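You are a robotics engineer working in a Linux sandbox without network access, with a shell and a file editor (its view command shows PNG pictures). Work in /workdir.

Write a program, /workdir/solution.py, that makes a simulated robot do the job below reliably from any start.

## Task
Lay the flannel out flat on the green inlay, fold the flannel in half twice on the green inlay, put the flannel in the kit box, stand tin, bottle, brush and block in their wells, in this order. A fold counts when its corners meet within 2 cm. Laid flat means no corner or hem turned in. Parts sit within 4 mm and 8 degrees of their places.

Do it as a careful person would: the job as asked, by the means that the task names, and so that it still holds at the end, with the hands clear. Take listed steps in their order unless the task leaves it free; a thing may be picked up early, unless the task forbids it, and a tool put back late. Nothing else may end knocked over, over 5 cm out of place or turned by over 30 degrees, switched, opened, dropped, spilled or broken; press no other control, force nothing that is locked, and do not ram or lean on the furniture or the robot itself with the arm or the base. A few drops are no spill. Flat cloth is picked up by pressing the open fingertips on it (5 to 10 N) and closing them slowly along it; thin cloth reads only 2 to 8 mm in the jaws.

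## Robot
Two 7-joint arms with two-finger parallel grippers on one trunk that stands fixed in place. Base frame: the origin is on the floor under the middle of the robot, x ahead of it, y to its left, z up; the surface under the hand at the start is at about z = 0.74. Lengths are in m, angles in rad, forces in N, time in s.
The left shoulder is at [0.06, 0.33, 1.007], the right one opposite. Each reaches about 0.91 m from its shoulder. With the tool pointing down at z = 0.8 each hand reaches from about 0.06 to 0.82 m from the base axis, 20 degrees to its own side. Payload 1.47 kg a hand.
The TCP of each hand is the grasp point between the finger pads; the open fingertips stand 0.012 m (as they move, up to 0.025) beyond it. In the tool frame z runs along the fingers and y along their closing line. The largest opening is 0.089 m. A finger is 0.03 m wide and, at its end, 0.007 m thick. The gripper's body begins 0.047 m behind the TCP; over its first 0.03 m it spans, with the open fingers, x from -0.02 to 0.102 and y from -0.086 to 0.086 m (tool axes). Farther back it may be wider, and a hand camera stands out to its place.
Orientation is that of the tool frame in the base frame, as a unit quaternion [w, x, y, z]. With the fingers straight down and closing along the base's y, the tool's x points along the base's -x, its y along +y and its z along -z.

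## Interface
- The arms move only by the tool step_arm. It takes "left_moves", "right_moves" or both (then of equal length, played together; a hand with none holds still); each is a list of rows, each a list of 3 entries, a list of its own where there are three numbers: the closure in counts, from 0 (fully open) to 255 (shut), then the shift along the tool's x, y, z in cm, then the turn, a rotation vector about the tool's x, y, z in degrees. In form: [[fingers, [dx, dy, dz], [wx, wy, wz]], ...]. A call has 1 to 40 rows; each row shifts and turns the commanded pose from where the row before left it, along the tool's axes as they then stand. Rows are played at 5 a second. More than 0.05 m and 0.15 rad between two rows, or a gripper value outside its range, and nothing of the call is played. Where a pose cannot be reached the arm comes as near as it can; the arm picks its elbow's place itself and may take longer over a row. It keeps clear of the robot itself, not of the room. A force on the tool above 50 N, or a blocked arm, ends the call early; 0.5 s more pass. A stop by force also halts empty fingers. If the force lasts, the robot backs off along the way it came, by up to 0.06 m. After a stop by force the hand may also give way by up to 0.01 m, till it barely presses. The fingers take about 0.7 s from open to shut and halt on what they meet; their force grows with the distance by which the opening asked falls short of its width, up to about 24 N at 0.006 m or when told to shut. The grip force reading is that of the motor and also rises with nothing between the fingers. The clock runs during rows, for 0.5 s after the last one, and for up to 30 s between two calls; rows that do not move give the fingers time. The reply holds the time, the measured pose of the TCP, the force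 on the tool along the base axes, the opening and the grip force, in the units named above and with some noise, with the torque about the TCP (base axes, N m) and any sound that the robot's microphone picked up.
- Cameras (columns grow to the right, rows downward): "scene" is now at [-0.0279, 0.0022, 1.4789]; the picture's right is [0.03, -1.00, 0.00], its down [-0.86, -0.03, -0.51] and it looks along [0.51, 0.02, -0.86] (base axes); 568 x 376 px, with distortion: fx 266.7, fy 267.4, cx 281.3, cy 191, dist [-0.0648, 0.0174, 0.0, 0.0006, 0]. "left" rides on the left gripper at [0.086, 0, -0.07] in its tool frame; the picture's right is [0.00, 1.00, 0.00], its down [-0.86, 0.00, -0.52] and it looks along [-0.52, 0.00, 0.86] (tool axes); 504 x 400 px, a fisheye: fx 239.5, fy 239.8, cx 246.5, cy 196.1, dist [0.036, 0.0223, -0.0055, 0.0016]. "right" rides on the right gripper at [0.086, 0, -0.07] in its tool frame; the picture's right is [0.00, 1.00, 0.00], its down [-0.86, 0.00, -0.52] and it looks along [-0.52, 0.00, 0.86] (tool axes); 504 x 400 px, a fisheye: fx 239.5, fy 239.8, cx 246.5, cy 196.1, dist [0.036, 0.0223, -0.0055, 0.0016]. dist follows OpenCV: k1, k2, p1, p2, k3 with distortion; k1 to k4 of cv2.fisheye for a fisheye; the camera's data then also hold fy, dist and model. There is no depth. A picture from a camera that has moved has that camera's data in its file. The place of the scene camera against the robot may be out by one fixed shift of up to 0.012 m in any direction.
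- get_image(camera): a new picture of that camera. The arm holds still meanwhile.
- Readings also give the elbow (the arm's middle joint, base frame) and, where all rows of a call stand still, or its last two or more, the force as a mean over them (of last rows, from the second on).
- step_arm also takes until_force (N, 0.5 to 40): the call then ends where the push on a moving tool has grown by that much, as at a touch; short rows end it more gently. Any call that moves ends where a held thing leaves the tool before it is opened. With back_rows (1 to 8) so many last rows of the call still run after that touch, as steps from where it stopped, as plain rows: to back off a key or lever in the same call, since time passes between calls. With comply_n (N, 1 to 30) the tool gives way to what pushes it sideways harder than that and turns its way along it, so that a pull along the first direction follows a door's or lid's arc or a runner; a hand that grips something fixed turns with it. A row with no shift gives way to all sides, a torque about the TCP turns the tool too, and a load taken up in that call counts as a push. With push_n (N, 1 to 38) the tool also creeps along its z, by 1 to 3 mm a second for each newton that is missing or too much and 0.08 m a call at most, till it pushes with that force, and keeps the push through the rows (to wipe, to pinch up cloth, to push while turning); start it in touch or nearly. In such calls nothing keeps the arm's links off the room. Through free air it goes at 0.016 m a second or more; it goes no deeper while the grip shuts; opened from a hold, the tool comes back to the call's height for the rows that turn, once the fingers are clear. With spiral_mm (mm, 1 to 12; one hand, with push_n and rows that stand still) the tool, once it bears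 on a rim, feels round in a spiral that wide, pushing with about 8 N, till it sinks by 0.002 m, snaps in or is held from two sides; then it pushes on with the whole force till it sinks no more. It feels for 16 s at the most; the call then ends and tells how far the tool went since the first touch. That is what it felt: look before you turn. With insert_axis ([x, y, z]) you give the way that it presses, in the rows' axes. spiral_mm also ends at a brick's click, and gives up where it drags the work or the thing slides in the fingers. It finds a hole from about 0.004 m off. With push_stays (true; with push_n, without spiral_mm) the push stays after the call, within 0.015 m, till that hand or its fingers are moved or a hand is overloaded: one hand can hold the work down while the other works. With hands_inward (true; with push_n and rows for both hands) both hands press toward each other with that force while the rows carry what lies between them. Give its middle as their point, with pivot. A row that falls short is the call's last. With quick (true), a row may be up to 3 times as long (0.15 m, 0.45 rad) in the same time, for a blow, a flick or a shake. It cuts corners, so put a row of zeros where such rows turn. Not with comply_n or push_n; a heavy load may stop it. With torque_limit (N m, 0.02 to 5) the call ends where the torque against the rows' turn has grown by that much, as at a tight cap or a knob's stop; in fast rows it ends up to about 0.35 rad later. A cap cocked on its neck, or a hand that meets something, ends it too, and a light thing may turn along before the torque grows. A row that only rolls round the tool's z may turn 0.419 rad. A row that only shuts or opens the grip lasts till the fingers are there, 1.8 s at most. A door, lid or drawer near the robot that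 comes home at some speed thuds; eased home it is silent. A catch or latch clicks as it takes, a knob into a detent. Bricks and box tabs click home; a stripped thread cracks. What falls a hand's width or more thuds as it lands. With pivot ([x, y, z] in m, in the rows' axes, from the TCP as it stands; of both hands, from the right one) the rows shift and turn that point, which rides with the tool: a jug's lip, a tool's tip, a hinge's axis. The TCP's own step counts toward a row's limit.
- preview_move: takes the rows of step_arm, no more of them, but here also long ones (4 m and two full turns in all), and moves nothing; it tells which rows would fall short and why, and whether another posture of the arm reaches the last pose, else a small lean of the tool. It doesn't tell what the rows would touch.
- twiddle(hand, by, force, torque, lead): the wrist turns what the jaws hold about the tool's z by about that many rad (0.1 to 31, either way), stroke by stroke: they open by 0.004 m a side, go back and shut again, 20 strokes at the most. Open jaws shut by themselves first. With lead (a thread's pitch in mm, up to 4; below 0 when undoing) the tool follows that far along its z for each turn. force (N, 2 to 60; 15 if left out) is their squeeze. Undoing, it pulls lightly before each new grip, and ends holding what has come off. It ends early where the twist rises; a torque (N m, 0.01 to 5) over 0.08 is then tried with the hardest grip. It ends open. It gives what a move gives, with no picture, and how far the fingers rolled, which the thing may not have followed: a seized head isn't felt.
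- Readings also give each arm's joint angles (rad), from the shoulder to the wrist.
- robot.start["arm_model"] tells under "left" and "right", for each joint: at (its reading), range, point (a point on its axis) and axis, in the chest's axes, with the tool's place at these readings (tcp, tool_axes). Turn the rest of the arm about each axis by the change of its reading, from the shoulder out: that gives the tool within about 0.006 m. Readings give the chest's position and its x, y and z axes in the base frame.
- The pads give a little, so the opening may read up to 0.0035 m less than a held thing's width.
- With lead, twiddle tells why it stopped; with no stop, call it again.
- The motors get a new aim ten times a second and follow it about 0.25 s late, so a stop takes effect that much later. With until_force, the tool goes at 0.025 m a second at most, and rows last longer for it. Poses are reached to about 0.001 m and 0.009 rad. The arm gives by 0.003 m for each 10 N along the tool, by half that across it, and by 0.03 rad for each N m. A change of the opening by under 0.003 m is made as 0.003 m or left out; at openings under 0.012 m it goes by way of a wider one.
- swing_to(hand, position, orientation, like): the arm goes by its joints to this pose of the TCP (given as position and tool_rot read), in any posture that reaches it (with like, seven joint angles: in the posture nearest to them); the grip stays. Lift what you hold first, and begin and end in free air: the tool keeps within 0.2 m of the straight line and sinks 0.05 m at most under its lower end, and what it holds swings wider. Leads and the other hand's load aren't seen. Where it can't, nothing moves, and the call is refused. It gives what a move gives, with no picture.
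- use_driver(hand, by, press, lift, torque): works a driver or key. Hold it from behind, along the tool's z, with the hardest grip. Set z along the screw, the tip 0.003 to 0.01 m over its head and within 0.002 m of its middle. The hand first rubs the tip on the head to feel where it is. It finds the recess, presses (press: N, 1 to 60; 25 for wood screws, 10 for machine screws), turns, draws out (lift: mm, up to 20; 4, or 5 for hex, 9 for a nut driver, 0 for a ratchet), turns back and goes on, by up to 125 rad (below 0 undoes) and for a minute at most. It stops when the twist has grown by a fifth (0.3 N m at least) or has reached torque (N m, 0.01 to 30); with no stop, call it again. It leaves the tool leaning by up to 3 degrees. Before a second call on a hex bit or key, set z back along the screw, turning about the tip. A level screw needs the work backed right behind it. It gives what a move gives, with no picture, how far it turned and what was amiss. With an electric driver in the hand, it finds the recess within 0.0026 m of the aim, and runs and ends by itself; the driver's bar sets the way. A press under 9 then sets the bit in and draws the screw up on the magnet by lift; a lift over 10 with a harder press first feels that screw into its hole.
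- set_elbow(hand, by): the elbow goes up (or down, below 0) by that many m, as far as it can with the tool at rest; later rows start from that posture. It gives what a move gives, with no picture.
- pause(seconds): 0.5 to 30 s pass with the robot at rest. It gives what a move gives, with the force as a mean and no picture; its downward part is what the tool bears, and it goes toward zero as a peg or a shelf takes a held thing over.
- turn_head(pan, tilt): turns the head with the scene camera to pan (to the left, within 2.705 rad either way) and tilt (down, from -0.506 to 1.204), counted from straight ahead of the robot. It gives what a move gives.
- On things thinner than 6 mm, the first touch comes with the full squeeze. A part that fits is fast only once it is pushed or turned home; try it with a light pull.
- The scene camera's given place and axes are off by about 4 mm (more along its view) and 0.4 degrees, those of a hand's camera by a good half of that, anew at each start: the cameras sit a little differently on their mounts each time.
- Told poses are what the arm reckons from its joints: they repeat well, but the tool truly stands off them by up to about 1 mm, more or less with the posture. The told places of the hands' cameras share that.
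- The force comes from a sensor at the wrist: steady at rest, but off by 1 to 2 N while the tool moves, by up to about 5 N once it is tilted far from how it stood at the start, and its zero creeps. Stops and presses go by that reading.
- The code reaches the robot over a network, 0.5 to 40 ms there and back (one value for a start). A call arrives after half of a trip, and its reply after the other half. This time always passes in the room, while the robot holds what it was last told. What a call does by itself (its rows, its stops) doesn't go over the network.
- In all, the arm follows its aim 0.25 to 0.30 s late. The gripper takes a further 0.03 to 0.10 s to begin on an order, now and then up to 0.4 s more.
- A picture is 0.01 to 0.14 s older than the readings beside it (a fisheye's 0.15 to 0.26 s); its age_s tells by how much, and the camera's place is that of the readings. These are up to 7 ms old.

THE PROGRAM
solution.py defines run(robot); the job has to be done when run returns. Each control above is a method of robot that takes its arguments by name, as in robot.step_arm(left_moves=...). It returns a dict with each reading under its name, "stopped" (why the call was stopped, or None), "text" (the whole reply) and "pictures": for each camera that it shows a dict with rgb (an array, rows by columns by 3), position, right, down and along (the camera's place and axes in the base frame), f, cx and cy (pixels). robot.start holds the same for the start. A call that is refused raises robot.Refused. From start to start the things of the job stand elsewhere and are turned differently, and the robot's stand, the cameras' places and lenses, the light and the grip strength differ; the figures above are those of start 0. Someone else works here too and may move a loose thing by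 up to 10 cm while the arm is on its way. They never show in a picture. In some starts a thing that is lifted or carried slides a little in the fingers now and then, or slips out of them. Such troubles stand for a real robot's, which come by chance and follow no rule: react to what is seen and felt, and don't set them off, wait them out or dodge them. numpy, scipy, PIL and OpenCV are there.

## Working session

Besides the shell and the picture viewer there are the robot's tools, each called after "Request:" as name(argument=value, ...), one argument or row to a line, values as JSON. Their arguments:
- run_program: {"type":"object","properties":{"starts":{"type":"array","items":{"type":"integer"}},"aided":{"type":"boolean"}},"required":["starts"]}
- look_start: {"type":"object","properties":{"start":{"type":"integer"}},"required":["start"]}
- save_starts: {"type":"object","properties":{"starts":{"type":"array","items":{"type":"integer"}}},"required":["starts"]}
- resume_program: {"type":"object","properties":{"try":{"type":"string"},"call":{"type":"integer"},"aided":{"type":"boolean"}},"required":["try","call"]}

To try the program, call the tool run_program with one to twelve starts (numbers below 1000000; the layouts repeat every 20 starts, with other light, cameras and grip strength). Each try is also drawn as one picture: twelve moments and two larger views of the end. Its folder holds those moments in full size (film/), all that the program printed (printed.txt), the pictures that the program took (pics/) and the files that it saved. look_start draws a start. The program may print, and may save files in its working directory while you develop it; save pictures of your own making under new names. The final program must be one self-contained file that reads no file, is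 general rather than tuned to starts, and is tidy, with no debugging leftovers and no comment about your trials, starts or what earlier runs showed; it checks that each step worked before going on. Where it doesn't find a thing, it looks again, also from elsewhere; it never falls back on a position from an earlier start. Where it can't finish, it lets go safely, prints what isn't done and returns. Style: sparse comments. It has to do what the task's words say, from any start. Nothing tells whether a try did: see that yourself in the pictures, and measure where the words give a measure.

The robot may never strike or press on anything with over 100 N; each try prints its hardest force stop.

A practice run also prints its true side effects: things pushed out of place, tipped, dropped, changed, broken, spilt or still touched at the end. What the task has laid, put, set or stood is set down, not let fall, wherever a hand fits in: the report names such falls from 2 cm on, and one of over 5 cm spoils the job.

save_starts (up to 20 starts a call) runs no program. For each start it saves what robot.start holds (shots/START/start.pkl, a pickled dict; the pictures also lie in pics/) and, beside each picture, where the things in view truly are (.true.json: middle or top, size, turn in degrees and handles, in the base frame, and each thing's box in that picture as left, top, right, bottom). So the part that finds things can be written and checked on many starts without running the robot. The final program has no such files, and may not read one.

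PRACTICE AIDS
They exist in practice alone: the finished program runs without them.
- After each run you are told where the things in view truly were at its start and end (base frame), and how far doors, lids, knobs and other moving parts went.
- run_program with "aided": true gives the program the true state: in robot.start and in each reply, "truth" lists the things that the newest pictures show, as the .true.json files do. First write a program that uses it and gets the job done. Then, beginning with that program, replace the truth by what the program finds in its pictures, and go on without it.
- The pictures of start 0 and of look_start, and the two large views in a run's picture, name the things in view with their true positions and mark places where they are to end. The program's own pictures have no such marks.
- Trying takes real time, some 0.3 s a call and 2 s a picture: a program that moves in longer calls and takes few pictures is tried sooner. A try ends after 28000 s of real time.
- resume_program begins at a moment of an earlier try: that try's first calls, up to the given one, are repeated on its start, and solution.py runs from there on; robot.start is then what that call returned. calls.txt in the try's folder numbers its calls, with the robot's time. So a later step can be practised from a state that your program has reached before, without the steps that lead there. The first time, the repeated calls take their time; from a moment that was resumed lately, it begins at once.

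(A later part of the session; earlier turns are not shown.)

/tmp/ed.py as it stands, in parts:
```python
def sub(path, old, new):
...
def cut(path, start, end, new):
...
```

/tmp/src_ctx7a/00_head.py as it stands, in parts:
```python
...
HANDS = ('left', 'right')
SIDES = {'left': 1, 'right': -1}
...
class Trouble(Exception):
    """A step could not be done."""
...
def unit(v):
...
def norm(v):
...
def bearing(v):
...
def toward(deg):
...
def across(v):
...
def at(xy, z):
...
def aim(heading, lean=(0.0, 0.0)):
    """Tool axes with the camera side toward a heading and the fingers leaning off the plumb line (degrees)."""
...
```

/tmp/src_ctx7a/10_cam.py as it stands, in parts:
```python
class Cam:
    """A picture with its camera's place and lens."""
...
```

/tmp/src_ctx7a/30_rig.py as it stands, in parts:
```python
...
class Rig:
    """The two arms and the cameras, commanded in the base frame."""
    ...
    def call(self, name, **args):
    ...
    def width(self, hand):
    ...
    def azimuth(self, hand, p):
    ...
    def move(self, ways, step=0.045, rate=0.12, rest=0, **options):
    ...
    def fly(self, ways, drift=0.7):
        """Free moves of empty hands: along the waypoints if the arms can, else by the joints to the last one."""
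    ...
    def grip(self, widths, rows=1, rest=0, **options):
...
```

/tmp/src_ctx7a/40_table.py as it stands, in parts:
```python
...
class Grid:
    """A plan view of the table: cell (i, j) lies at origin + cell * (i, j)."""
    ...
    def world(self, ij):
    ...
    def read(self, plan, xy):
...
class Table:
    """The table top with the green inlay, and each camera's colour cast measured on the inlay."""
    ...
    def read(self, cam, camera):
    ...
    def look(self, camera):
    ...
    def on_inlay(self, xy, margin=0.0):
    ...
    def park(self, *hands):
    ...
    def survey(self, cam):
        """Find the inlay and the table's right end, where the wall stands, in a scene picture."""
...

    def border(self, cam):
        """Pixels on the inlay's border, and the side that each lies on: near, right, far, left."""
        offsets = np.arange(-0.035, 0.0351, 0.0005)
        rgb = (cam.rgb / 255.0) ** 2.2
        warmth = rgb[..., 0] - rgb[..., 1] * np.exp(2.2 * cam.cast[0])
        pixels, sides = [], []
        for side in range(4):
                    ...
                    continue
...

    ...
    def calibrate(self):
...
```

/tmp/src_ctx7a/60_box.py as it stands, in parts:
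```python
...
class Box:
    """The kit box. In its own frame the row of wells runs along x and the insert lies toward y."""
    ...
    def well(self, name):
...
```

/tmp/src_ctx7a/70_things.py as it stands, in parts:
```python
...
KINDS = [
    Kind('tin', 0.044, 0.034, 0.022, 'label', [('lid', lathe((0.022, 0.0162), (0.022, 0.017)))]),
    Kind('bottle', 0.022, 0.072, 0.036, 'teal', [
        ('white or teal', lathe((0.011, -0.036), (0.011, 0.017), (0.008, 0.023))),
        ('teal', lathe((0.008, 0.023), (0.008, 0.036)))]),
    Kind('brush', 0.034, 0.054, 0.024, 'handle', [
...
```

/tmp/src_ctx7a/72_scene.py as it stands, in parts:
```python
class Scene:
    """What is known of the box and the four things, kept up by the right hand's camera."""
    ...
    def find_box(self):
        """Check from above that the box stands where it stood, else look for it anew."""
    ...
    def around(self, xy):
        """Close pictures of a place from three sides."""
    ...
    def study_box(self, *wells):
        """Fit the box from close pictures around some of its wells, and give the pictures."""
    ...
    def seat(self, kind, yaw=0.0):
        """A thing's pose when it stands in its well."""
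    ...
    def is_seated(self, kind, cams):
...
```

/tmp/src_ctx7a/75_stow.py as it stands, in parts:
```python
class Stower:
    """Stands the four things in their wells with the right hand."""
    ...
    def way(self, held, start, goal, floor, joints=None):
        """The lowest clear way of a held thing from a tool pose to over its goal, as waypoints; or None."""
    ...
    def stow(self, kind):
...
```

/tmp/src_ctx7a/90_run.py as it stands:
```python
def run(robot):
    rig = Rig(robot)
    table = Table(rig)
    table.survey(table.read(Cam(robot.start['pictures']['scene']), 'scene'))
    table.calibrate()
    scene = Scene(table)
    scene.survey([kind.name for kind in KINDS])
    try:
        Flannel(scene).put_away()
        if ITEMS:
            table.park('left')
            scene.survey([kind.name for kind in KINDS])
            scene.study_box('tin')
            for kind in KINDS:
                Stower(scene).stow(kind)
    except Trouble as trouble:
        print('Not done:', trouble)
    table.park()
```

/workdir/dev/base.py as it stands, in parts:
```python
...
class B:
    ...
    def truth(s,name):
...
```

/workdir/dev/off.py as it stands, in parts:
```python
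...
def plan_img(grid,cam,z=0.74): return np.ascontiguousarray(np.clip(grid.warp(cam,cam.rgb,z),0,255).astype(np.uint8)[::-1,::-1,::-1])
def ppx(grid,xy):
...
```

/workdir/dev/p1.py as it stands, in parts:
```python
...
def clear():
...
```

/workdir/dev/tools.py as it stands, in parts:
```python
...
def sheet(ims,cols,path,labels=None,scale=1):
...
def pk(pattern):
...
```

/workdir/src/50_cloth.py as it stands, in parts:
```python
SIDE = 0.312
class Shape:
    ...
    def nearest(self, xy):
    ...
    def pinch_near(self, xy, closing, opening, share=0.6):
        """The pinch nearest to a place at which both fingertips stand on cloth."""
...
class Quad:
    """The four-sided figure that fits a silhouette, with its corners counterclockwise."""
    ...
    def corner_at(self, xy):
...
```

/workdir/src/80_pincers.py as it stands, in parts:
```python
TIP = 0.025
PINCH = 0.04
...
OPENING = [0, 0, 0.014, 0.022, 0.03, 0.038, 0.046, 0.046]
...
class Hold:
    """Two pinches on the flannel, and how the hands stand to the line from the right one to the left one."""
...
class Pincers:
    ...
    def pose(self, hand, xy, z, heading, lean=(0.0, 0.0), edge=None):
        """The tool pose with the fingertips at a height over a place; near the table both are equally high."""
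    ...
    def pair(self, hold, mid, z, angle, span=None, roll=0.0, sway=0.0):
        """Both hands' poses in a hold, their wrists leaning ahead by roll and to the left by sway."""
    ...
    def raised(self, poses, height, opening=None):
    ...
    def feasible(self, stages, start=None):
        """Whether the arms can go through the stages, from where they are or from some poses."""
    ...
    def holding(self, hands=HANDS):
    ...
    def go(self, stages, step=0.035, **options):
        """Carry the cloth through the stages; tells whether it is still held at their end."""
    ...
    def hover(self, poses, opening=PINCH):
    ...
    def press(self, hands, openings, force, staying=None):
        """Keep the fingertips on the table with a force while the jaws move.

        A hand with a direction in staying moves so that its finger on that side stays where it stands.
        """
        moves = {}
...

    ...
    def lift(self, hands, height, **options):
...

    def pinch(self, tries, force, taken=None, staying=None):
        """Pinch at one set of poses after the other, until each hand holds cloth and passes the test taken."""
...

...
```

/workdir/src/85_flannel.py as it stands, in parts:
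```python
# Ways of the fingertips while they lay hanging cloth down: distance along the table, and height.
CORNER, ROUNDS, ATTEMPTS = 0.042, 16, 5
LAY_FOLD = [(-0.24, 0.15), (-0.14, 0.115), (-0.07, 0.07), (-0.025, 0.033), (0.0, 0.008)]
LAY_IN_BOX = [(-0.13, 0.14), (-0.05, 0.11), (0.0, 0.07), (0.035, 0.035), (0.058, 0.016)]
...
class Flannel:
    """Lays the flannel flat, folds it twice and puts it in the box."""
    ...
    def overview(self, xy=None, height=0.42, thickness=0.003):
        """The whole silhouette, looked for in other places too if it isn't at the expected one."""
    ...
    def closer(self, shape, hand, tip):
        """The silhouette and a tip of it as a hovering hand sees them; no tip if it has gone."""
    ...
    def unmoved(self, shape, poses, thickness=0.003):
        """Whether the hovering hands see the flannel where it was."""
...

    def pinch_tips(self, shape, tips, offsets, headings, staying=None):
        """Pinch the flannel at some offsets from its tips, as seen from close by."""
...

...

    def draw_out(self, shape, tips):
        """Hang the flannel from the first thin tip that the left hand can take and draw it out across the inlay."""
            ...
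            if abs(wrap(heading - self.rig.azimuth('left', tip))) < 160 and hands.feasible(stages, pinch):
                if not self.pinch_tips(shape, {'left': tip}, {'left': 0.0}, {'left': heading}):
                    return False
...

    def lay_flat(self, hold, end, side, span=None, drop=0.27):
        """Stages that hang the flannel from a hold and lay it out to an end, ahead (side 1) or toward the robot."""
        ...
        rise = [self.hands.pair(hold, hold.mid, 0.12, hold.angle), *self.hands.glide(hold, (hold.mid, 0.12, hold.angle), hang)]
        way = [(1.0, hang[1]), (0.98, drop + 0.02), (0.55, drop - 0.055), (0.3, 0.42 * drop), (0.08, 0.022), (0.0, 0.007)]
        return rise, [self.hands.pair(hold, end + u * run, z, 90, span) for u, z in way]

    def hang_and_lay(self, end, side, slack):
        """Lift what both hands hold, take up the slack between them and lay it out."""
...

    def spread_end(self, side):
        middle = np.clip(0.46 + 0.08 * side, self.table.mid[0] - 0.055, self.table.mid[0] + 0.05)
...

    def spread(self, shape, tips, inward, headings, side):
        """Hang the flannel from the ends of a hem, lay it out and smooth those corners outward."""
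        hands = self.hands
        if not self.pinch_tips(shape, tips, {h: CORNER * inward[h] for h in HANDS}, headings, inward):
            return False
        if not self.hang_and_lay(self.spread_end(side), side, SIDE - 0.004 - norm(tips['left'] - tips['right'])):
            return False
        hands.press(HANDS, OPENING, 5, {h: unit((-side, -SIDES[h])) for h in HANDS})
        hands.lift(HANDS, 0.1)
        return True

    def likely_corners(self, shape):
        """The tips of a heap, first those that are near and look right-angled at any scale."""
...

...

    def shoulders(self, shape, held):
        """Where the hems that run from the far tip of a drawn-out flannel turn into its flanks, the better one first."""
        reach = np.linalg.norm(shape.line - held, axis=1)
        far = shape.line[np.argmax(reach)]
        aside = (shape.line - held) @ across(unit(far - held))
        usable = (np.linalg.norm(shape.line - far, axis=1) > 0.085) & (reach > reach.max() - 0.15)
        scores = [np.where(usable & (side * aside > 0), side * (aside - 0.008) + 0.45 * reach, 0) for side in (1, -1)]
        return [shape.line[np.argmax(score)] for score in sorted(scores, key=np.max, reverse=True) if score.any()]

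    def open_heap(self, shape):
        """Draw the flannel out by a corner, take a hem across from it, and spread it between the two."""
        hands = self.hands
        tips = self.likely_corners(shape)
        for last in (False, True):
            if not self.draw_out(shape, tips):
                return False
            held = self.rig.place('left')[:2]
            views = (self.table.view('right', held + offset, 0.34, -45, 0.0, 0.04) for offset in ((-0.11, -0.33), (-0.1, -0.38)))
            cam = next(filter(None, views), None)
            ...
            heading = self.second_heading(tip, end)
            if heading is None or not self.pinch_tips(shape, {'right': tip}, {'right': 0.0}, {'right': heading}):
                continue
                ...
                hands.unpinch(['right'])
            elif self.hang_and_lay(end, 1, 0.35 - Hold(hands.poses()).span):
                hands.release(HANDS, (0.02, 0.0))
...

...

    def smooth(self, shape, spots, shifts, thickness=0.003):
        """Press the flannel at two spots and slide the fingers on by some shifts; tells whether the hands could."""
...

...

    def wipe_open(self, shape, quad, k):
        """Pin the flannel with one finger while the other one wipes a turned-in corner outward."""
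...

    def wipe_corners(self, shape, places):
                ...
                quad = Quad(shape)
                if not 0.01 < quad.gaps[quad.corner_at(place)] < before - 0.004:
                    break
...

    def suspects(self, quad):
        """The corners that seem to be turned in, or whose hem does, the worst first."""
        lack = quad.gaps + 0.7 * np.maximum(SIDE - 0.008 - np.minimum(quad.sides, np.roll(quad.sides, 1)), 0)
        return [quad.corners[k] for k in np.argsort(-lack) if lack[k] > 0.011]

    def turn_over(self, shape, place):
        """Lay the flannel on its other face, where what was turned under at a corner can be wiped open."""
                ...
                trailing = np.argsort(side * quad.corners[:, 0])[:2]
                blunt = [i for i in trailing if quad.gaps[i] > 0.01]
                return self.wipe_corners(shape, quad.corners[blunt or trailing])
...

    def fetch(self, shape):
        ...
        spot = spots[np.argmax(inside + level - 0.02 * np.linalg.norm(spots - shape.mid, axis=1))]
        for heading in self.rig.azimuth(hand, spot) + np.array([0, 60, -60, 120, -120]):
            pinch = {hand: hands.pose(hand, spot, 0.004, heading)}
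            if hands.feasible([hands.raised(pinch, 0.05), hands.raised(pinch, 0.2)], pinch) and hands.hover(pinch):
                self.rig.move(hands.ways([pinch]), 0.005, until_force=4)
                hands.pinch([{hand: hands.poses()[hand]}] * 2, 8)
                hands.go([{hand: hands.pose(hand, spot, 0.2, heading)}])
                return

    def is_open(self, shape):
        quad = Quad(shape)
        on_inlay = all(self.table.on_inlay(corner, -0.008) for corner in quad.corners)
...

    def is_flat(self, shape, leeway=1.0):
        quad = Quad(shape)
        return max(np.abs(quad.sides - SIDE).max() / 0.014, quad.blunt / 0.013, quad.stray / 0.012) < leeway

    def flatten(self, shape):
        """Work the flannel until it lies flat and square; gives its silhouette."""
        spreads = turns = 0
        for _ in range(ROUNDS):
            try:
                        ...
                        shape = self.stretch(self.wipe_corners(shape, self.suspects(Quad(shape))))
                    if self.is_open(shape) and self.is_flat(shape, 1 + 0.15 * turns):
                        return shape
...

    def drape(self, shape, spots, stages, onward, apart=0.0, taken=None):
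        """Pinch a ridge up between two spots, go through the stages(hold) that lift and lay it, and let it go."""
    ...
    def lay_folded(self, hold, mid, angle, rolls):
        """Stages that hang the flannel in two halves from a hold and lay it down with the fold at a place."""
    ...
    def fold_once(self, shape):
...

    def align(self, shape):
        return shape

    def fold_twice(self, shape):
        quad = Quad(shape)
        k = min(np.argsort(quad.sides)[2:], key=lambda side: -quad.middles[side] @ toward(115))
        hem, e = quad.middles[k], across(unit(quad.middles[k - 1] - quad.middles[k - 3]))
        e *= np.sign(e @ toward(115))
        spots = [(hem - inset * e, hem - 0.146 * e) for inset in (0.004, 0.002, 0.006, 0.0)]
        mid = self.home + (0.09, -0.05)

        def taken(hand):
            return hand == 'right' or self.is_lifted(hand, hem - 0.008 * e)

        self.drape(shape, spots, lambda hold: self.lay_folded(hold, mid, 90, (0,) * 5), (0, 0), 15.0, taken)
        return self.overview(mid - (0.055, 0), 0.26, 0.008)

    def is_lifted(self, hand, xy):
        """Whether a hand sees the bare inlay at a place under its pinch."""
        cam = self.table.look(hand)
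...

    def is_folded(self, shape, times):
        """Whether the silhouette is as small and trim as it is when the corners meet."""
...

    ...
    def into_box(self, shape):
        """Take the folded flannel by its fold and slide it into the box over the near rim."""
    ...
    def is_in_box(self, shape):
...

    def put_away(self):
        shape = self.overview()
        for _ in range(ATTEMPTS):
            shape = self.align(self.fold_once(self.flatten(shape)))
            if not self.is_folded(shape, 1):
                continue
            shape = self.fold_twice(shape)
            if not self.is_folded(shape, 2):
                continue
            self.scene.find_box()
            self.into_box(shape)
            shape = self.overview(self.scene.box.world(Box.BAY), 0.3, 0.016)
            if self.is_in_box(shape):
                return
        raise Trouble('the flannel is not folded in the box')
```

```bash
cd /workdir && cat src/75_stow.py
```

```text
class Stower:
    """Stands the four things in their wells with the right hand."""

    def __init__(self, scene):
        self.scene, self.table, self.rig = scene, scene.table, scene.rig

    def grasp_pose(self, thing, side, pitch):
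        """Tool pose that closes across a thing, toward a side of it, pitched off its axis toward the camera."""
        kind, axis = thing.kind, thing.axis
        y = thing.axes @ at(toward(side), 0)
        x = np.cross(axis, y)
        s, c = np.sin(np.radians(pitch)), np.cos(np.radians(pitch))
        R = np.array([x * c + axis * s, y, x * s - axis * c]).T
        tip = thing.mid + axis * (kind.hold - kind.length / 2)
        if abs(pitch) > 25:
            beyond = x * np.sign(pitch)
            depth = np.clip(tip[2] - self.table.z - 0.003, 0.006, 0.012)
            tip = tip + beyond * (depth - 0.015 * c)
        return tip - fingertip(kind.width) * R[:, 2], R

    def room(self, kind, p, R, opening, way):
        """The least gap of the hand at a pose and on its way in or out; None if the arm can't take it."""
        gaps = []
        for back in (0.0, 0.025, 0.06):
            if not self.rig.comfortable('right', p + back * way, R):
                return None
            q = self.rig.posture('right', p + back * way, R)
            gaps.append(self.scene.clearance('right', q, opening, skip=kind.name))
        return min(gaps)

    def grasps(self, thing, pitches):
        """Grasps that the arm can take clear of all else, the best first."""
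        found = []
        level = bearing((np.cross(UP, thing.axis) @ thing.axes)[:2]) if thing.tilt > 1 and not thing.kind.square else 0
        for rank, pitch in enumerate(pitches):
            for side in level + np.arange(0, 360, 90 if thing.kind.square else 15):
                p, R = self.grasp_pose(thing, side, pitch)
                if R[2, 2] > -0.5 or abs(R[2, 1]) > (0.72 if thing.kind.square else 0.3):
                    continue
                gap = self.room(thing.kind, p, R, thing.kind.width + 0.016, -R[:, 2])
                if gap is not None and gap > 0.001:
                    twist = abs(wrap(aim_of(R)[0] - self.rig.azimuth('right', p)))
                    found.append((0.003 * rank + 0.02 * abs(R[2, 1]) + twist * 2e-5 - min(gap, 0.012), p, R))
        return [(p, R) for _, p, R in sorted(found, key=lambda grasp: grasp[0])]

    def goal_pose(self, held, goal):
        R = goal.axes @ held.axes.T
        return goal.mid - R @ held.mid, R

    def way(self, held, start, goal, floor, joints=None):
        """The lowest clear way of a held thing from a tool pose to over its goal, as waypoints; or None."""
        kind = held.kind
        (p0, R0), (p1, R1) = start, self.goal_pose(held, goal)
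        gap = self.room(kind, p1, R1, kind.width + 0.008, UP)
        if gap is None or gap < -0.001:
            return None
        q = {'left': self.rig.joints('left'), 'right': self.rig.posture('right', p0, R0) if joints is None else joints}
        if q['right'] is None:
            return None
        low0, low1 = (thing.mid[2] - thing.drop for thing in (held.carried(p0, R0), goal))
        aside = at(across(unit((p1 - p0)[:2])), 0)
        for height in (0.025, 0.043, 0.056, 0.075, 0.096, 0.13):
            if height < floor or self.table.z + height < low0 + 0.005:
                continue
            a, b = p0 + UP * (self.table.z + height - low0), p1 + UP * (self.table.z + height - low1)
            for swerve in (0.0, 0.06, -0.06, 0.12, -0.12):
                half = self.rig.route({'right': [(b, R1)]}, 1.0, 0.2, {'right': (a, R0, 0.0)})['right']
                points = [(a, R0), ((a + b) / 2 + swerve * aside, half[len(half) // 2][1]), (b, R1)]
                poses = self.rig.route({'right': points[1:]}, 0.015, 0.1, {'right': (a, R0, kind.width)})
                gap, end = self.rig.rehearse(poses, q, lambda *arm: self.scene.clearance(*arm, kind.name, held))
                if gap == -1.0 and swerve == 0.0:
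                    return None
                if gap > 0.008:
                    down_and_up = [(p1, R1, kind.width), (at(p1, self.table.z + 0.13), R1, kind.width)]
                    if self.rig.rehearse({'right': down_and_up}, end)[0] > 0.006:
                        return points
        return None

    def seats(self, held):
        """A held thing's poses in its well, those first at which the fingers close across the row."""
        kind = held.kind
        closing = bearing(held.axes[1, :2])
        yaws = np.arange(0, 360, 90) if kind.square else np.arange(0, 360, 30) - closing

        def cost(yaw):
            p, R = self.goal_pose(held, self.scene.seat(kind, yaw))
            return abs(wrap(closing + yaw - 90, 180)) + 0.2 * abs(wrap(aim_of(R)[0] - self.rig.azimuth('right', p)))

        lift = max(0.0, Box.RIM + 0.0015 + 0.015 * abs(held.axis[0]) - Box.FLOOR - kind.hold)
        return [self.scene.seat(kind, yaw).moved(UP * lift) for yaw in sorted(yaws, key=cost)]

    def free_places(self, thing, lying=False):
        """Poses on the free part of the inlay, the nearest first."""
        kind = thing.kind
        spots = [self.table.mid + (dx, dy) for dx in (-0.14, -0.06, 0.02, 0.1) for dy in (-0.14, -0.06, 0.02, 0.1, 0.18)]
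        spots = [xy for xy in spots if self.scene.distance(at(xy, self.table.z + 0.02), kind.name) > 0.085]
        rest, z = (turn([0, np.pi / 2, 0]), kind.width / 2) if lying else (np.eye(3), kind.length / 2)
        return [Thing(kind, at(xy, self.table.z + z), spin(yaw) @ rest)
                for xy in sorted(spots, key=lambda xy: norm(xy - thing.mid[:2]))[:6] for yaw in range(0, 360, 30)]

    def plan_stand(self, thing, missed=0):
        """A grasp and a free place for standing a thing up."""
        pitches = (0, 15, -15) if thing.tilt < 30 else (0, 35, -35, 50, 60, 70) if thing.tilt < 72 else (60, -38, 70, 52)
        for p, R in self.grasps(thing, pitches)[missed // 2:][:6]:
            held = thing.held_from(p, R)

            def effort(goal):
                q, S = self.goal_pose(held, goal)
                return norm(q - p) - 0.2 * S[:2, 2] @ toward(self.rig.azimuth('right', q)) + 0.03 * norm(turn_of(S @ R.T))

            for goal in sorted(self.free_places(thing), key=effort)[:30]:
                if self.way(held, (p, R), goal, 0.0):
                    return (p, R), goal
        return None

    def plan_lay(self, thing):
        """A grasp and a free place where a thing will lie so that it can be stood up."""
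        places = self.free_places(thing, lying=True)
        for p, R in self.grasps(thing, (90, -90, 75, -75, 105, -105, 60, -60, 120, -120))[:4]:
            held = thing.held_from(p, R)
            for place in places:
                for roll in (1, -1):
                    y = np.cross(UP, place.axis) * roll
                    goal = Thing(thing.kind, place.mid, np.array([np.cross(y, place.axis), y, place.axis]).T @
                                 np.array([np.cross(R[:, 1], thing.axis), R[:, 1], thing.axis]) @ thing.axes)
                    if self.goal_pose(held, goal)[1][2, 2] < -0.8 and self.way(held, (p, R), goal, 0.0):
                        if self.plan_stand(goal):
                            return (p, R), goal
        return None

    def plan_seat(self, thing, missed=0):
        for pitch in (0, 10, -10, 20, -20):
            for p, R in self.grasps(thing, [pitch])[missed // 2:][:4]:
                held = thing.held_from(p, R)
                for goal in self.seats(held):
                    if self.way(held, (p, R), goal, Box.RIM):
                        return (p, R), goal
        return None

    def feel(self, p, R, force, near=0.01):
        """Go to a pose, the last of the way slowly and only as far as a touch; tells whether it touched."""
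        offset = self.rig.place('right') - p
        poses = self.rig.route({'right': [(p + unit(offset) * min(near, norm(offset)), R)]}, 0.005)['right']
        start = {'right': poses[-1]}
        poses += self.rig.route({'right': [(p, R)]}, 0.0012, start=start)['right']
        return bool(self.rig.play({'right': poses}, until_force=force))

    def in_hand(self, thing):
        """A thing's pose in the hand once the fingers have centred and squared it."""
        held = thing.held_from(self.rig.place('right'), self.rig.axes('right'))
        y = np.array([0.0, 1.0, 0.0])
        if thing.kind.square:
            face = max(np.vstack([held.axes.T[:2], -held.axes.T[:2]]), key=lambda normal: normal[1])
        else:
            face = unit(y - held.axis * held.axis[1])
        return held.moved(-y * held.mid[1], turn(np.cross(face, y)))

    def pick(self, thing, p, R):
        """Take a thing; False if it isn't there any more or the grip fails."""
        kind, rig = thing.kind, self.rig
        over = p - 0.06 * R[:, 2]
        high = at(over, max(over[2], self.table.z + 0.125))
        if not rig.fly({'right': [(high, R, kind.width + 0.016)]}, drift=0.15):
            return False
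        cam = self.table.look('right')
        seen = thing.fitted([Peep(cam, kind, thing.mid, 0.002)], 6, 0.5)
        if seen.match < 0.4 or norm(seen.mid - thing.mid) > 0.005:
            return False
        rig.move({'right': [(over, R)]}, 0.02)
        self.feel(p, R, 5)
        if norm(rig.place('right') - p) < 0.006:
            rig.grip({'right': kind.width - 0.008}, rows=3, rest=2)
            if abs(rig.width('right') - kind.width + 0.001) < 0.004:
                return True
        self.let_go(kind)
        return False

    def let_go(self, kind):
        rig = self.rig
        rig.grip({'right': max(kind.width + 0.008, rig.width('right') + 0.005)}, rest=2)
        p, R = rig.place('right'), rig.axes('right')
        back = p - 0.045 * R[:, 2]
        rig.move({'right': [(back, None), (at(back, max(back[2], self.table.z + 0.125)), None)]}, 0.015)

    def holds(self, kind):
        return abs(self.rig.width('right') - kind.width + 0.001) < 0.004

    def carry(self, held, goal, floor):
        rig = self.rig
        points = self.way(held, (rig.place('right'), rig.axes('right')), goal, floor, rig.joints('right'))
        if points is None:
            return False
        rig.move({'right': points}, 0.02, 0.1)
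        return self.holds(held.kind) and rig.arrived({'right': points})

    def set_down(self, held):
        """Lower what the hand holds till it bears, and let go."""
        rig = self.rig
        p, R = rig.place('right'), rig.axes('right')
        thing = held.carried(p, R)
        if self.holds(held.kind):
            self.feel(p - UP * (thing.mid[2] - thing.drop - self.table.z + 0.006), R, 3, near=0.03)
        self.scene.things[held.kind.name] = held.carried(rig.place('right'), rig.axes('right'))
        self.let_go(held.kind)

    def put_aside(self, held):
        """Stand a thing that didn't get to its goal on the inlay, or else set it down where it is."""
        thing = held.carried(self.rig.place('right'), self.rig.axes('right'))
        if self.holds(held.kind) and thing.mid[2] - thing.drop > self.table.z + 0.01:
            goals = sorted(self.free_places(thing), key=lambda goal: norm(turn_of(goal.axes @ thing.axes.T)))
            for goal in goals[:12]:
                if self.carry(held, goal, 0.0) or not self.holds(held.kind):
                    break
        self.set_down(held)

    def insert(self, held, goal):
        """Lower a held thing into its well, feeling for it if need be; tells whether it went in."""
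        rig = self.rig
        p, R = self.goal_pose(held, goal)
        mouth = self.table.z + Box.INSERT - (goal.mid[2] - goal.drop)
        rig.move({'right': [(p + UP * (mouth + 0.012), R)]}, 0.01, 0.05, rest=1)
        self.feel(p - UP * 0.001, R, 3, near=0.03)
        if rig.place('right')[2] - p[2] > 0.005 and self.holds(held.kind):
            rows = [[counts(rig.opening['right']), [0, 0, 0], [0, 0, 0]]] * 3
            rig.call('step_arm', right_moves=rows, push_n=8, spiral_mm=4, insert_axis=(-UP @ R).tolist())
        return rig.place('right')[2] - p[2] < mouth - 0.007

    def stow(self, kind):
        scene = self.scene
        missed = 0
        for _ in range(10):
            thing = scene.inspect(kind)
            if not scene.in_well(thing):
                plan = None
                if thing.tilt < 5:
                    thing = thing.moved(0, turn(np.cross(thing.axis, UP)))
                    plan = self.plan_seat(thing, missed)
                to_well = plan is not None
                plan = plan or self.plan_stand(thing, missed) or self.plan_lay(thing)
                if plan is None and not missed:
                    raise Trouble('there is no way to take the %s' % kind.name)
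                if plan is None or not self.pick(thing, *plan[0]):
                    missed = 0 if plan is None else missed + 1
                    continue
                held, goal, missed = self.in_hand(thing), plan[1], 0
                carried = self.carry(held, goal, Box.RIM if to_well else 0.0)
                if carried and not to_well:
                    self.set_down(held)
                    continue
                if not carried or not self.insert(held, goal):
                    self.put_aside(held)
                    scene.study_box(kind.name)
                    continue
                self.let_go(kind)
            scene.things.pop(kind.name)
            scene.stowed.append(kind.name)
            if scene.is_seated(kind, scene.study_box(kind.name, *scene.empty_wells()[:1])):
                return
            scene.stowed.remove(kind.name)
        raise Trouble('the %s is not in its well' % kind.name)
```

```bash
cd /workdir && python - <<'E'
exec(open('/workdir/dev/off.py').read())
ims=[];lb=[]
for r in ['043','044','045','046']:
    for f,d in pk('runs/%s_start17/p*_over.pkl'%r)[1:]:
        g=np.array(truth(17)['green inlay']['top'][:2]); grid=Grid(g-[0.24,0.2],g+[0.2,0.24],0.0009); i=plan_img(grid,Cam(d['pic']))
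        i=np.clip((i.astype(float)-60)*1.5,0,255).astype(np.uint8)
        for x in d['truth'] or []:
            if x['name']=='flannel':
                for k,p in enumerate(x['own_corners']): cv2.circle(i,ppx(grid,p),4,(0,0,255),1)
        ims.append(i); lb.append(f[5:8])
sheet(ims,2,'/tmp/a.png',lb,1)
E
```

```text
(no output)
```

View /tmp/a.png

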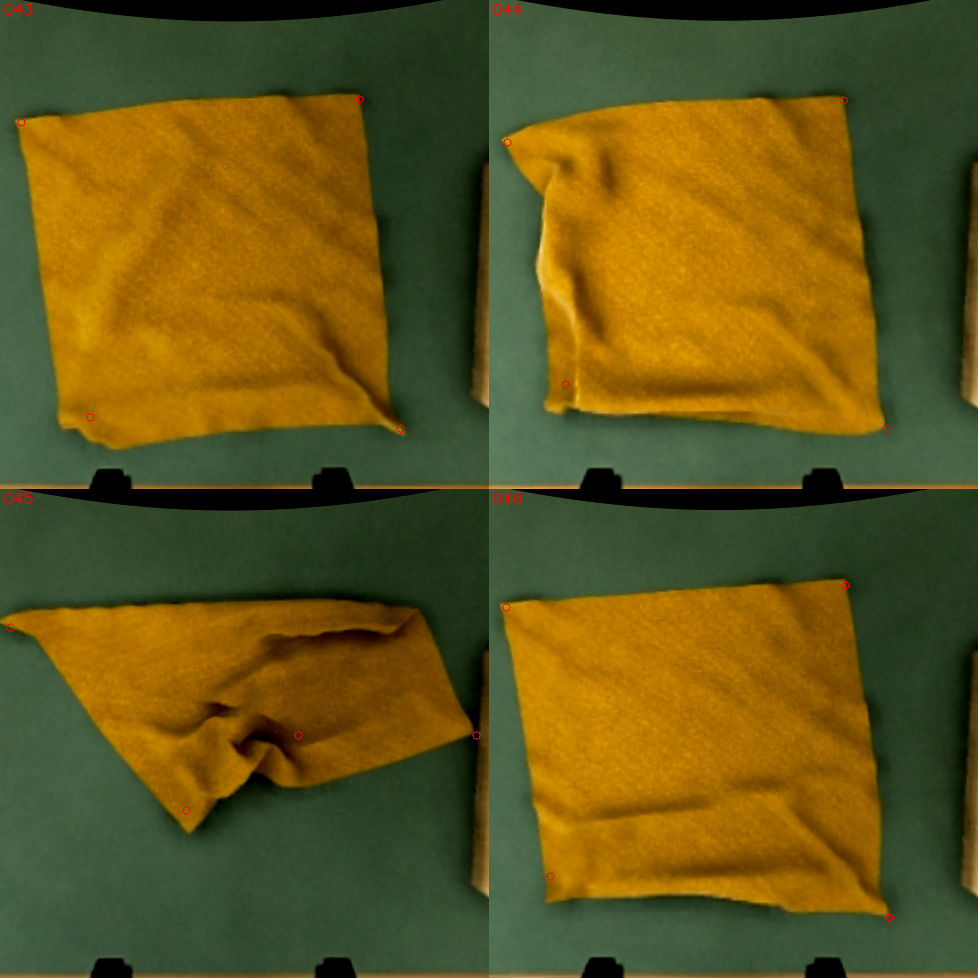

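```bash
cd /workdir && cp -r src /tmp/src_v2 && cat /tmp/ed.py && python - <<'E'
exec(open('/tmp/ed.py').read())
F='85_flannel.py'
sub(F,'''# Ways of the fingertips while they lay hanging cloth down: distance along the table, and height.
CORNER, ROUNDS, ATTEMPTS = 0.042, 16, 5
''','''CORNER = 0.024
# Ways of the fingertips while they lay hanging cloth down: distance along the table, and height.
''')
cut(F,'    def pinch_tips(','    def draw_out(','''    def pinch_tips(self, shape, tips, offsets, headings, share, **options):
        """Pinch the flannel at some offsets from its tips, as seen from close by."""
        def poses(deeper):
            spots = {h: shape.pinch_near(tips[h] + offsets[h], across(toward(headings[h])), PINCH, share) for h in tips}
            return {h: self.hands.pose(h, xy + deeper * unit(shape.mid - xy), 0.004, headings[h]) for h, xy in spots.items()}

        tips = dict(tips)
        if not self.hands.hover(poses(0.0)):
            return False
        for hand in tips:
            shape, tips[hand] = self.closer(shape, hand, tips[hand])
            if tips[hand] is None:
                return False
        return self.hands.pinch([poses(deeper) for deeper in (0.0, 0.005, 0.011, 0.018)], 8, **options)

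''')
sub(F,"{'left': 0.0}, {'left': heading}):","{'left': 0.0}, {'left': heading}, 0.62):")
sub(F,"span=None, drop=0.27):","span=None, drop=0.29):")
sub(F,"(0.08, 0.022), (0.0, 0.007)]","(0.08, 0.022), (0.0, 0.005)]")
cut(F,'    def hang_and_lay(','    def spread_end(','''    def hang_and_lay(self, end, side, widest):
        """Lift what both hands hold, take up the slack between them and lay it out."""
        hands, rig = self.hands, self.rig
        hold = Hold(hands.poses())
        hold.span -= 0.01
        if not hands.go(self.lay_flat(hold, end, side)[0], 0.04, rest=2):
            return False
        before = norm(rig.place('left') - rig.place('right'))
        rig.move(hands.ways(self.lay_flat(hold, end, side, max(widest, hold.span + 0.01))[1][:1]), 0.02, until_force=2.0)
        span = hold.span + norm(rig.place('left') - rig.place('right')) - before - 0.002
        if not hands.holding() or not hands.go(self.lay_flat(hold, end, side, span)[1]):
            return False
        self.let_go_at = [rig.place(h)[:2] for h in HANDS]
        return True

''')
cut(F,'    def spread(','    def likely_corners(','''    def spread(self, shape, tips, inward, headings, side):
        """Hang the flannel from the ends of a hem, lay it out and smooth those corners outward."""
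        hands = self.hands
        if not self.pinch_tips(shape, tips, {h: CORNER * inward[h] for h in HANDS}, headings, 0.5, staying=inward):
            return False
        if not self.hang_and_lay(self.spread_end(side), side, SIDE - 0.02):
            return False
        hands.press(HANDS, [0] + OPENING, 5, {h: RELEASE * unit((-side, -SIDES[h])) for h in HANDS})
        hands.rise(HANDS)
        return True

''')
cut(F,'    def shoulders(','    def open_heap(','''    def shoulders(self, shape, held):
        """Places on the hems that run from the far tip of a drawn-out flannel, short of where they turn into its flanks."""
        reach = np.linalg.norm(shape.line - held, axis=1)
        far = shape.line[np.argmax(reach)]
        aside = (shape.line - held) @ across(unit(far - held))
        usable = (np.linalg.norm(shape.line - far, axis=1) > 0.095) & (reach > reach.max() - 0.15)
        found = []
        for side in (1, -1):
            score = np.where(usable & (side * aside > 0), side * aside + 0.45 * reach, 0)
            shoulder = shape.line[np.argmax(score)]
            length = norm(far - shoulder)
            for back in (0.012, 0.037) if score.any() else ():
                if back < 0.02 or length - back > 0.095:
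                    place = shape.nearest(shoulder + min(back, length - 0.095) * unit(far - shoulder))
                    found.append((side * aside[np.argmax(score)] - back / 2, place))
        return [place for _, place in sorted(found, key=lambda pair: -pair[0])]

''')
sub(F,"{'right': 0.0}, {'right': heading}):","{'right': 0.0}, {'right': heading}, 0.55):")
sub(F,"self.hang_and_lay(end, 1, 0.35 - Hold(hands.poses()).span)","self.hang_and_lay(end, 1, 0.35)")
cut(F,'    def smooth(','    def wipe_open(','''    def pull(self, shape, spots, slide):
        """Press the flannel at two spots and slide the fingers apart; tells whether the hands could."""
        hands = self.hands
        orders = sorted((spots, spots[::-1]), key=lambda ends: ends[1][1] - ends[0][1])
        for turns, ends in itertools.product(itertools.product((90, -90, 0, 180), repeat=2), orders):
            e = unit(ends[0] - ends[1])
            if e[1] < -0.3:
                continue
            try:
                down, out, off = ({h: hands.pose(h, xy + SIDES[h] * by * e, 0.003, bearing(e) + turn_by)
                                   for h, xy, turn_by in zip(HANDS, ends, turns)} for by in (0, slide, slide + 0.012))
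            except Unreachable:
                continue
            if hands.feasible([out, hands.raised(off, 0.02), hands.raised(off, 0.09)], down):
                if hands.hover(down, 0.0) and self.unmoved(shape, down):
                    self.rig.move(hands.ways([down]), 0.03)
                    self.rig.move(hands.ways([down] * 3 + [out] * 3), 0.003, push_n=5)
                    hands.rise(HANDS, {h: 0.012 * SIDES[h] * e for h in HANDS})
                return True
        return False

    def slack_lines(self, shape):
        """Lines along which the flannel falls short, as (how much, spots at the ends), in the order to pull them."""
        quad = Quad(shape)
        corners = np.array([shape.nearest(corner) for corner in quad.corners]) - 0.026 * quad.outward
        middles = np.array([shape.nearest(middle) for middle in quad.middles])
        lines = [(SIDE - quad.sides[k], corners[[k, k - 3]]) for k in range(4)]
        for a, b in (middles[::2], middles[1::2]):
            lines.append((SIDE - 0.002 - norm(a - b), np.array([a + 0.02 * unit(b - a), b + 0.02 * unit(a - b)])))
        lines = sorted((line for line in lines if line[0] > 0.008), key=lambda line: -line[0])
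        if np.ptp(quad.diagonals) > 0.01:
            lines.append((np.ptp(quad.diagonals) / 2, corners[np.argmin(quad.diagonals)::2]))
        return lines

    def stretch(self, shape):
        """Pull out pleats and slant, along each line for as long as that helps."""
        def same(a, b):
            return min(norm(a - b), norm(a - b[::-1])) < 0.09

        done = []
        for _ in range(8):
            lines = [line for line in self.slack_lines(shape) if not any(same(line[1], spots) for spots in done)]
            if not lines or not self.is_open(shape):
                break
            lack, spots = lines[0]
            if self.pull(shape, spots, lack / 2 + 0.004):
                shape = self.overview()
            if any(same(spots, ends) and left > 0.65 * lack for left, ends in self.slack_lines(shape)):
                done.append(spots)
        return shape

''')
cut(F,'    def suspects(','    def turn_over(','''    def suspects(self, quad):
        """The corners that seem to be turned in, or whose hem does, the worst first."""
        lack = quad.gaps + 0.7 * np.maximum(SIDE - 0.011 - np.minimum(quad.sides, np.roll(quad.sides, 1)), 0)
        return [quad.corners[k] for k in np.argsort(-lack) if lack[k] > 0.0085]

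''')
sub(F,"if not 0.01 < quad.gaps[quad.corner_at(place)] < before - 0.004:","if not 0.008 < quad.gaps[quad.corner_at(place)] < before - 0.003:")
sub(F,"if quad.gaps[i] > 0.01]","if quad.gaps[i] > 0.008]")
sub(F,"return max(np.abs(quad.sides - SIDE).max() / 0.014, quad.blunt / 0.013, quad.stray / 0.012) < leeway",
"""misfits = np.abs(quad.sides - SIDE).max(), quad.blunt, quad.stray, np.ptp(quad.diagonals)
        return np.all(np.less(misfits, leeway * np.array([0.014, 0.009, 0.012, 0.02])))""")
sub(F,"for _ in range(ROUNDS):","for _ in range(16):")
sub(F,"1 + 0.15 * turns","1 + 0.12 * turns")
cut(F,'    def align(','    def is_folded(','''    def fold_twice(self, shape):
        quad = Quad(shape)
        k = min(np.argsort(quad.sides)[2:], key=lambda side: -quad.middles[side] @ toward(115))
        e = across(unit(quad.middles[k - 1] - quad.middles[k - 3]))
        e *= np.sign(e @ toward(115))
        hem = quad.middles[k] - 0.002 * across(e)
        spots = [(hem - inset * e, hem - 0.146 * e) for inset in (0.004, 0.002, 0.006, 0.0)]
        mid = self.home + (0.09, -0.05)

        def taken(hand):
            return hand == 'right' or 0.0023 < self.rig.width(hand) < 0.005

        self.drape(shape, spots, lambda hold: self.lay_folded(hold, mid, 90, (0,) * 5), (0, 0), 15.0, taken)
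        return self.overview(mid - (0.055, 0), 0.26, 0.008)

''')
cut(F,'    def put_away(',"        raise Trouble('the flannel is not folded",'''    def put_away(self):
        shape = self.overview()
        for _ in range(5):
            shape = self.fold_once(self.flatten(shape))
            folded = False
            for _ in range(3):
                if self.is_folded(shape, 1):
                    shape = self.fold_twice(shape)
                    folded = self.is_folded(shape, 2)
            for _ in range(3 * folded):
                if self.table.on_inlay(shape.mid, 0.06) and self.is_folded(shape, 2):
                    self.scene.find_box()
                    self.into_box(shape)
                    shape = self.overview(self.scene.box.world(Box.BAY), 0.3, 0.016)
                    if self.is_in_box(shape):
                        return
''')
F='80_pincers.py'
sub(F,'''        A hand with a direction in staying moves so that its finger on that side stays where it stands.
''','''        A hand with a direction in staying goes that way by as much as each of its fingers closes.
''')
sub(F,'''    def pinch(self, tries''','''    def rise(self, hands, aside=None):
        """Lift the hands off cloth that they pressed, and open them wide if it clings."""
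        rig = self.rig
        ways = {h: [(rig.place(h) + at((aside or {}).get(h, (0, 0)), 0.02), None)] for h in hands}
        if aside and rig.move(ways, 0.012, until_force=9):
            rig.grip({h: 0.06 for h in hands}, rest=3)
        self.lift(hands, 0.08)

    def pinch(self, tries''')
E
grep -n "RELEASE" src/*.py
```

```text
def sub(path, old, new):
    path='/workdir/src/'+path
    s=open(path).read(); assert s.count(old)==1,(path,old[:60],s.count(old)); open(path,'w').write(s.replace(old,new))
def cut(path, start, end, new):
    path='/workdir/src/'+path
    s=open(path).read(); a=s.index(start); b=s.index(end,a) if end else len(s); open(path,'w').write(s[:a]+new+s[b:])
src/85_flannel.py:156:        hands.press(HANDS, [0] + OPENING, 5, {h: RELEASE * unit((-side, -SIDES[h])) for h in HANDS})
```

```bash
cd /workdir && python - <<'E'
exec(open('/tmp/ed.py').read())
F='85_flannel.py'
cut(F,"        for heading in self.rig.azimuth(hand, spot) + np.array","    def is_open(",'''        for heading in self.rig.azimuth(hand, spot) + np.array([0, 60, -60, 120, -120]):
            over, down, high = ({hand: hands.pose(hand, spot, z, heading)} for z in (0.034, 0.021, 0.2))
            if hands.feasible([hands.raised(over, 0.05), high], over) and hands.hover(over):
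                self.rig.move(hands.ways([over]), 0.03)
                self.rig.move(hands.ways([down, hands.raised(down, -0.02)]), 0.005, until_force=4)
                hands.pinch([{hand: hands.poses()[hand]}] * 2, 8)
                hands.go([high])
                return

''')
F='40_table.py'
sub(F,'''    def border(self, cam):''','''    def find(self):
        """Survey the table from the start's picture, or else with the hands aside and the head turned about."""
        cam = Cam(self.rig.now['pictures']['scene'])
        for pan, tilt in ((0.2, 1.0), (-0.15, 0.9), (0.45, 0.9), (0.0, 0.75), (0.0, 1.2)):
            if self.survey(self.read(cam, 'scene')):
                return
            self.balance.clear()
            for hand in HANDS:
                self.rig.fly({hand: [(np.array([0.33, 0.36 * SIDES[hand], self.z + 0.3]), aim(0))]})
            self.rig.call('turn_head', pan=pan, tilt=tilt)
            cam = self.rig.look('scene')
        raise Trouble('the green inlay is not to be seen')

    def border(self, cam):''')
F='75_stow.py'
open('/workdir/src/'+F,'a').write('''
    def stow_all(self):
        """Stow the things in their order, and again those that a last look doesn't show in their wells."""
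        scene = self.scene
        self.table.park('left')
        scene.survey(NAMES)
        scene.study_box(NAMES[0])
        for _ in range(3):
            for kind in KINDS:
                if kind.name not in scene.stowed:
                    self.stow(kind)
            cams = scene.around(np.mean([scene.box.well(name) for name in NAMES], 0))
            for kind in [kind for kind in KINDS if not scene.is_seated(kind, cams)]:
                scene.stowed.remove(kind.name)
                scene.things[kind.name] = scene.seat(kind)
            if len(scene.stowed) == len(KINDS):
                return
        raise Trouble('not all things are seen to stand in their wells')
''')
open('/workdir/src/90_run.py','w').write('''def let_go_and_park(table):
    """Set down what a hand may still hold, and take both hands out of the way."""
    rig = table.rig
    for hand in HANDS:
        p = rig.place(hand)
        if rig.width(hand) - rig.opening[hand] > 0.0007 and rig.now[hand + '_finger_force'] > 3:
            rig.move({hand: [(at(p, table.z + TIP + 0.01), None)]}, 0.01, until_force=4)
            rig.grip({hand: rig.width(hand) + 0.012}, rest=3)
        if p[2] < table.z + 0.12 or rig.place(hand)[2] < table.z + 0.12:
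            rig.move({hand: [(at(rig.place(hand), table.z + 0.15), None)]}, 0.02)
    table.park()


def run(robot):
    table = Table(Rig(robot))
    scene = Scene(table)
    todo = ['flannel']
    try:
        table.find()
    except Trouble as trouble:
        print('Nothing is done:', trouble)
        return
    try:
        table.calibrate()
        scene.survey(NAMES)
        Flannel(scene).put_away()
        todo = []
        Stower(scene).stow_all()
    except (Trouble, robot.Refused) as trouble:
        todo += [name for name in NAMES if name not in scene.stowed]
        print('Not put away: %s (%s)' % (', '.join(todo), trouble))
    let_go_and_park(table)
''')
E
grep -n "^KINDS" -A8 src/70_things.py; tail -c 300 src/75_stow.py | cat -A | tail -5; cat dev/e17.py; sed -n 1,40p dev/dry.py
```

```text
43:KINDS = [
44-    Kind('tin', 0.044, 0.034, 0.022, 'label', [('lid', lathe((0.022, 0.0162), (0.022, 0.017)))]),
45-    Kind('bottle', 0.022, 0.072, 0.036, 'teal', [
46-        ('white or teal', lathe((0.011, -0.036), (0.011, 0.017), (0.008, 0.023))),
47-        ('teal', lathe((0.008, 0.023), (0.008, 0.036)))]),
48-    Kind('brush', 0.034, 0.054, 0.024, 'handle', [
49-        ('handle', lathe((0.017, -0.027), (0.017, 0.009), (0.014, 0.013))),
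50-        ('bristle', lathe((0.013, 0.013), (0.0135, 0.027)))]),
51-    Kind('block', 0.025, 0.06, 0.03, 'pink', [('pink', (np.argwhere(np.ones((2, 2, 2))) - 0.5) * (0.025, 0.025, 0.06))])]
                scene.stowed.remove(kind.name)$
                scene.things[kind.name] = scene.seat(kind)$
            if len(scene.stowed) == len(KINDS):$
                return$
        raise Trouble('not all things are seen to stand in their wells')$
def run(robot):
    STATE['truth']=robot.start.get('truth'); rig=Rig(robot); t=Table(rig)
    t.survey(t.read(Cam(robot.start['pictures']['scene']),'scene')); STATE['tag']='cal'; t.calibrate()
    cloth_obstacle(t,t.view('left',t.mid+[-0.05,0],0.42,0)); t.park('left')
    sc=Scene(t); st=Stower(sc)
    try:
        sc.survey([k.name for k in KINDS]); sc.study_box('tin')
        for kind in KINDS: st.stow(kind)
    except Trouble as e: log('TROUBLE',e); print('trouble',e)
    t.park('right')
exec(open('/workdir/dev/off.py').read())
class Dry:
    "kinematics-only stand-in for the robot"
    class Refused(Exception): pass
    def __init__(s,i,q=None):
        s.start=pickle.load(open(f'/workdir/shots/{i}/start.pkl','rb')); s.rig=Rig(s); s.rig.wall=truth(i)['green inlay']['top'][1]-0.70
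        s.q={h:s.rig.joints(h) for h in HANDS}; s.w={h:0.0887 for h in HANDS}; s.t=0; s.worst=1; s.short=0; s.truth=None; s.swings=0
    def reply(s,stopped=None):
        r={'stopped':stopped,'t':round(s.t,1),'text':'','truth':s.truth,'pictures':s.start['pictures']}
        for h in HANDS:
            p,R,_,_=s.rig.chain[h].frames(s.q[h]); x,y,z,w=Rotation.from_matrix(R).as_quat()
            r.update({h+'_position':np.round(p,4).tolist(),h+'_tool_rot':[w,x,y,z],h+'_joint angles':s.q[h].tolist(),h+'_gripper_width':max(s.w[h],0.0026),h+'_force':[0,0,0],h+'_finger_force':0})
        return r
    def step_arm(s,left_moves=None,right_moves=None,quick=False,**k):
        mv={h:m for h,m in zip(HANDS,(left_moves,right_moves)) if m}; pose={h:s.rig.chain[h].frames(s.q[h])[:2] for h in mv}
        assert len({len(m) for m in mv.values()})==1 and len(next(iter(mv.values())))<=40
        for rows in zip(*mv.values()):
            s.t+=0.2
            for h,(c,d,w) in zip(mv,rows):
                f=3 if quick else 1
                assert norm(d)<=5*f and np.radians(norm(w))<=0.15*f,(d,w)
                p,R=pose[h]; pose[h]=p+R@np.array(d)/100,R@turn(np.radians(w)); s.w[h]=np.interp(-c,[-x for x in COUNTS],OPENINGS)
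                q=s.rig.chain[h].solve(*pose[h],s.q[h])
                if q is None or not s.rig.chain[h].allows(q,0): s.short+=1; print('  DRY short',h,np.round(pose[h][0],3),np.round(aim_of(pose[h][1])[0]),None if q is None else np.round(q,2)); return s.reply()
                s.q[h]=q
            g=s.rig.room(s.q,s.w); s.worst=min(s.worst,g)
            if g<0: print('  DRY gap',round(g,3),[np.round(pose[h][0],3) for h in mv])
        s.t+=0.5; return s.reply()
    def swing_to(s,hand,position,orientation,like):
        q0=s.q[hand]; q1=np.array(like); s.swings+=1
        g=min(s.rig.room({**s.q,hand:q0+(q1-q0)*u},s.w) for u in np.linspace(0,1,15))
        if g<0: print('  DRY swing refused',hand,round(g,3)); raise s.Refused('near')
        s.q[hand]=q1; s.t+=3; return s.reply()
    def get_image(s,camera): return s.reply()
    def pause(s,seconds): return s.reply()
```

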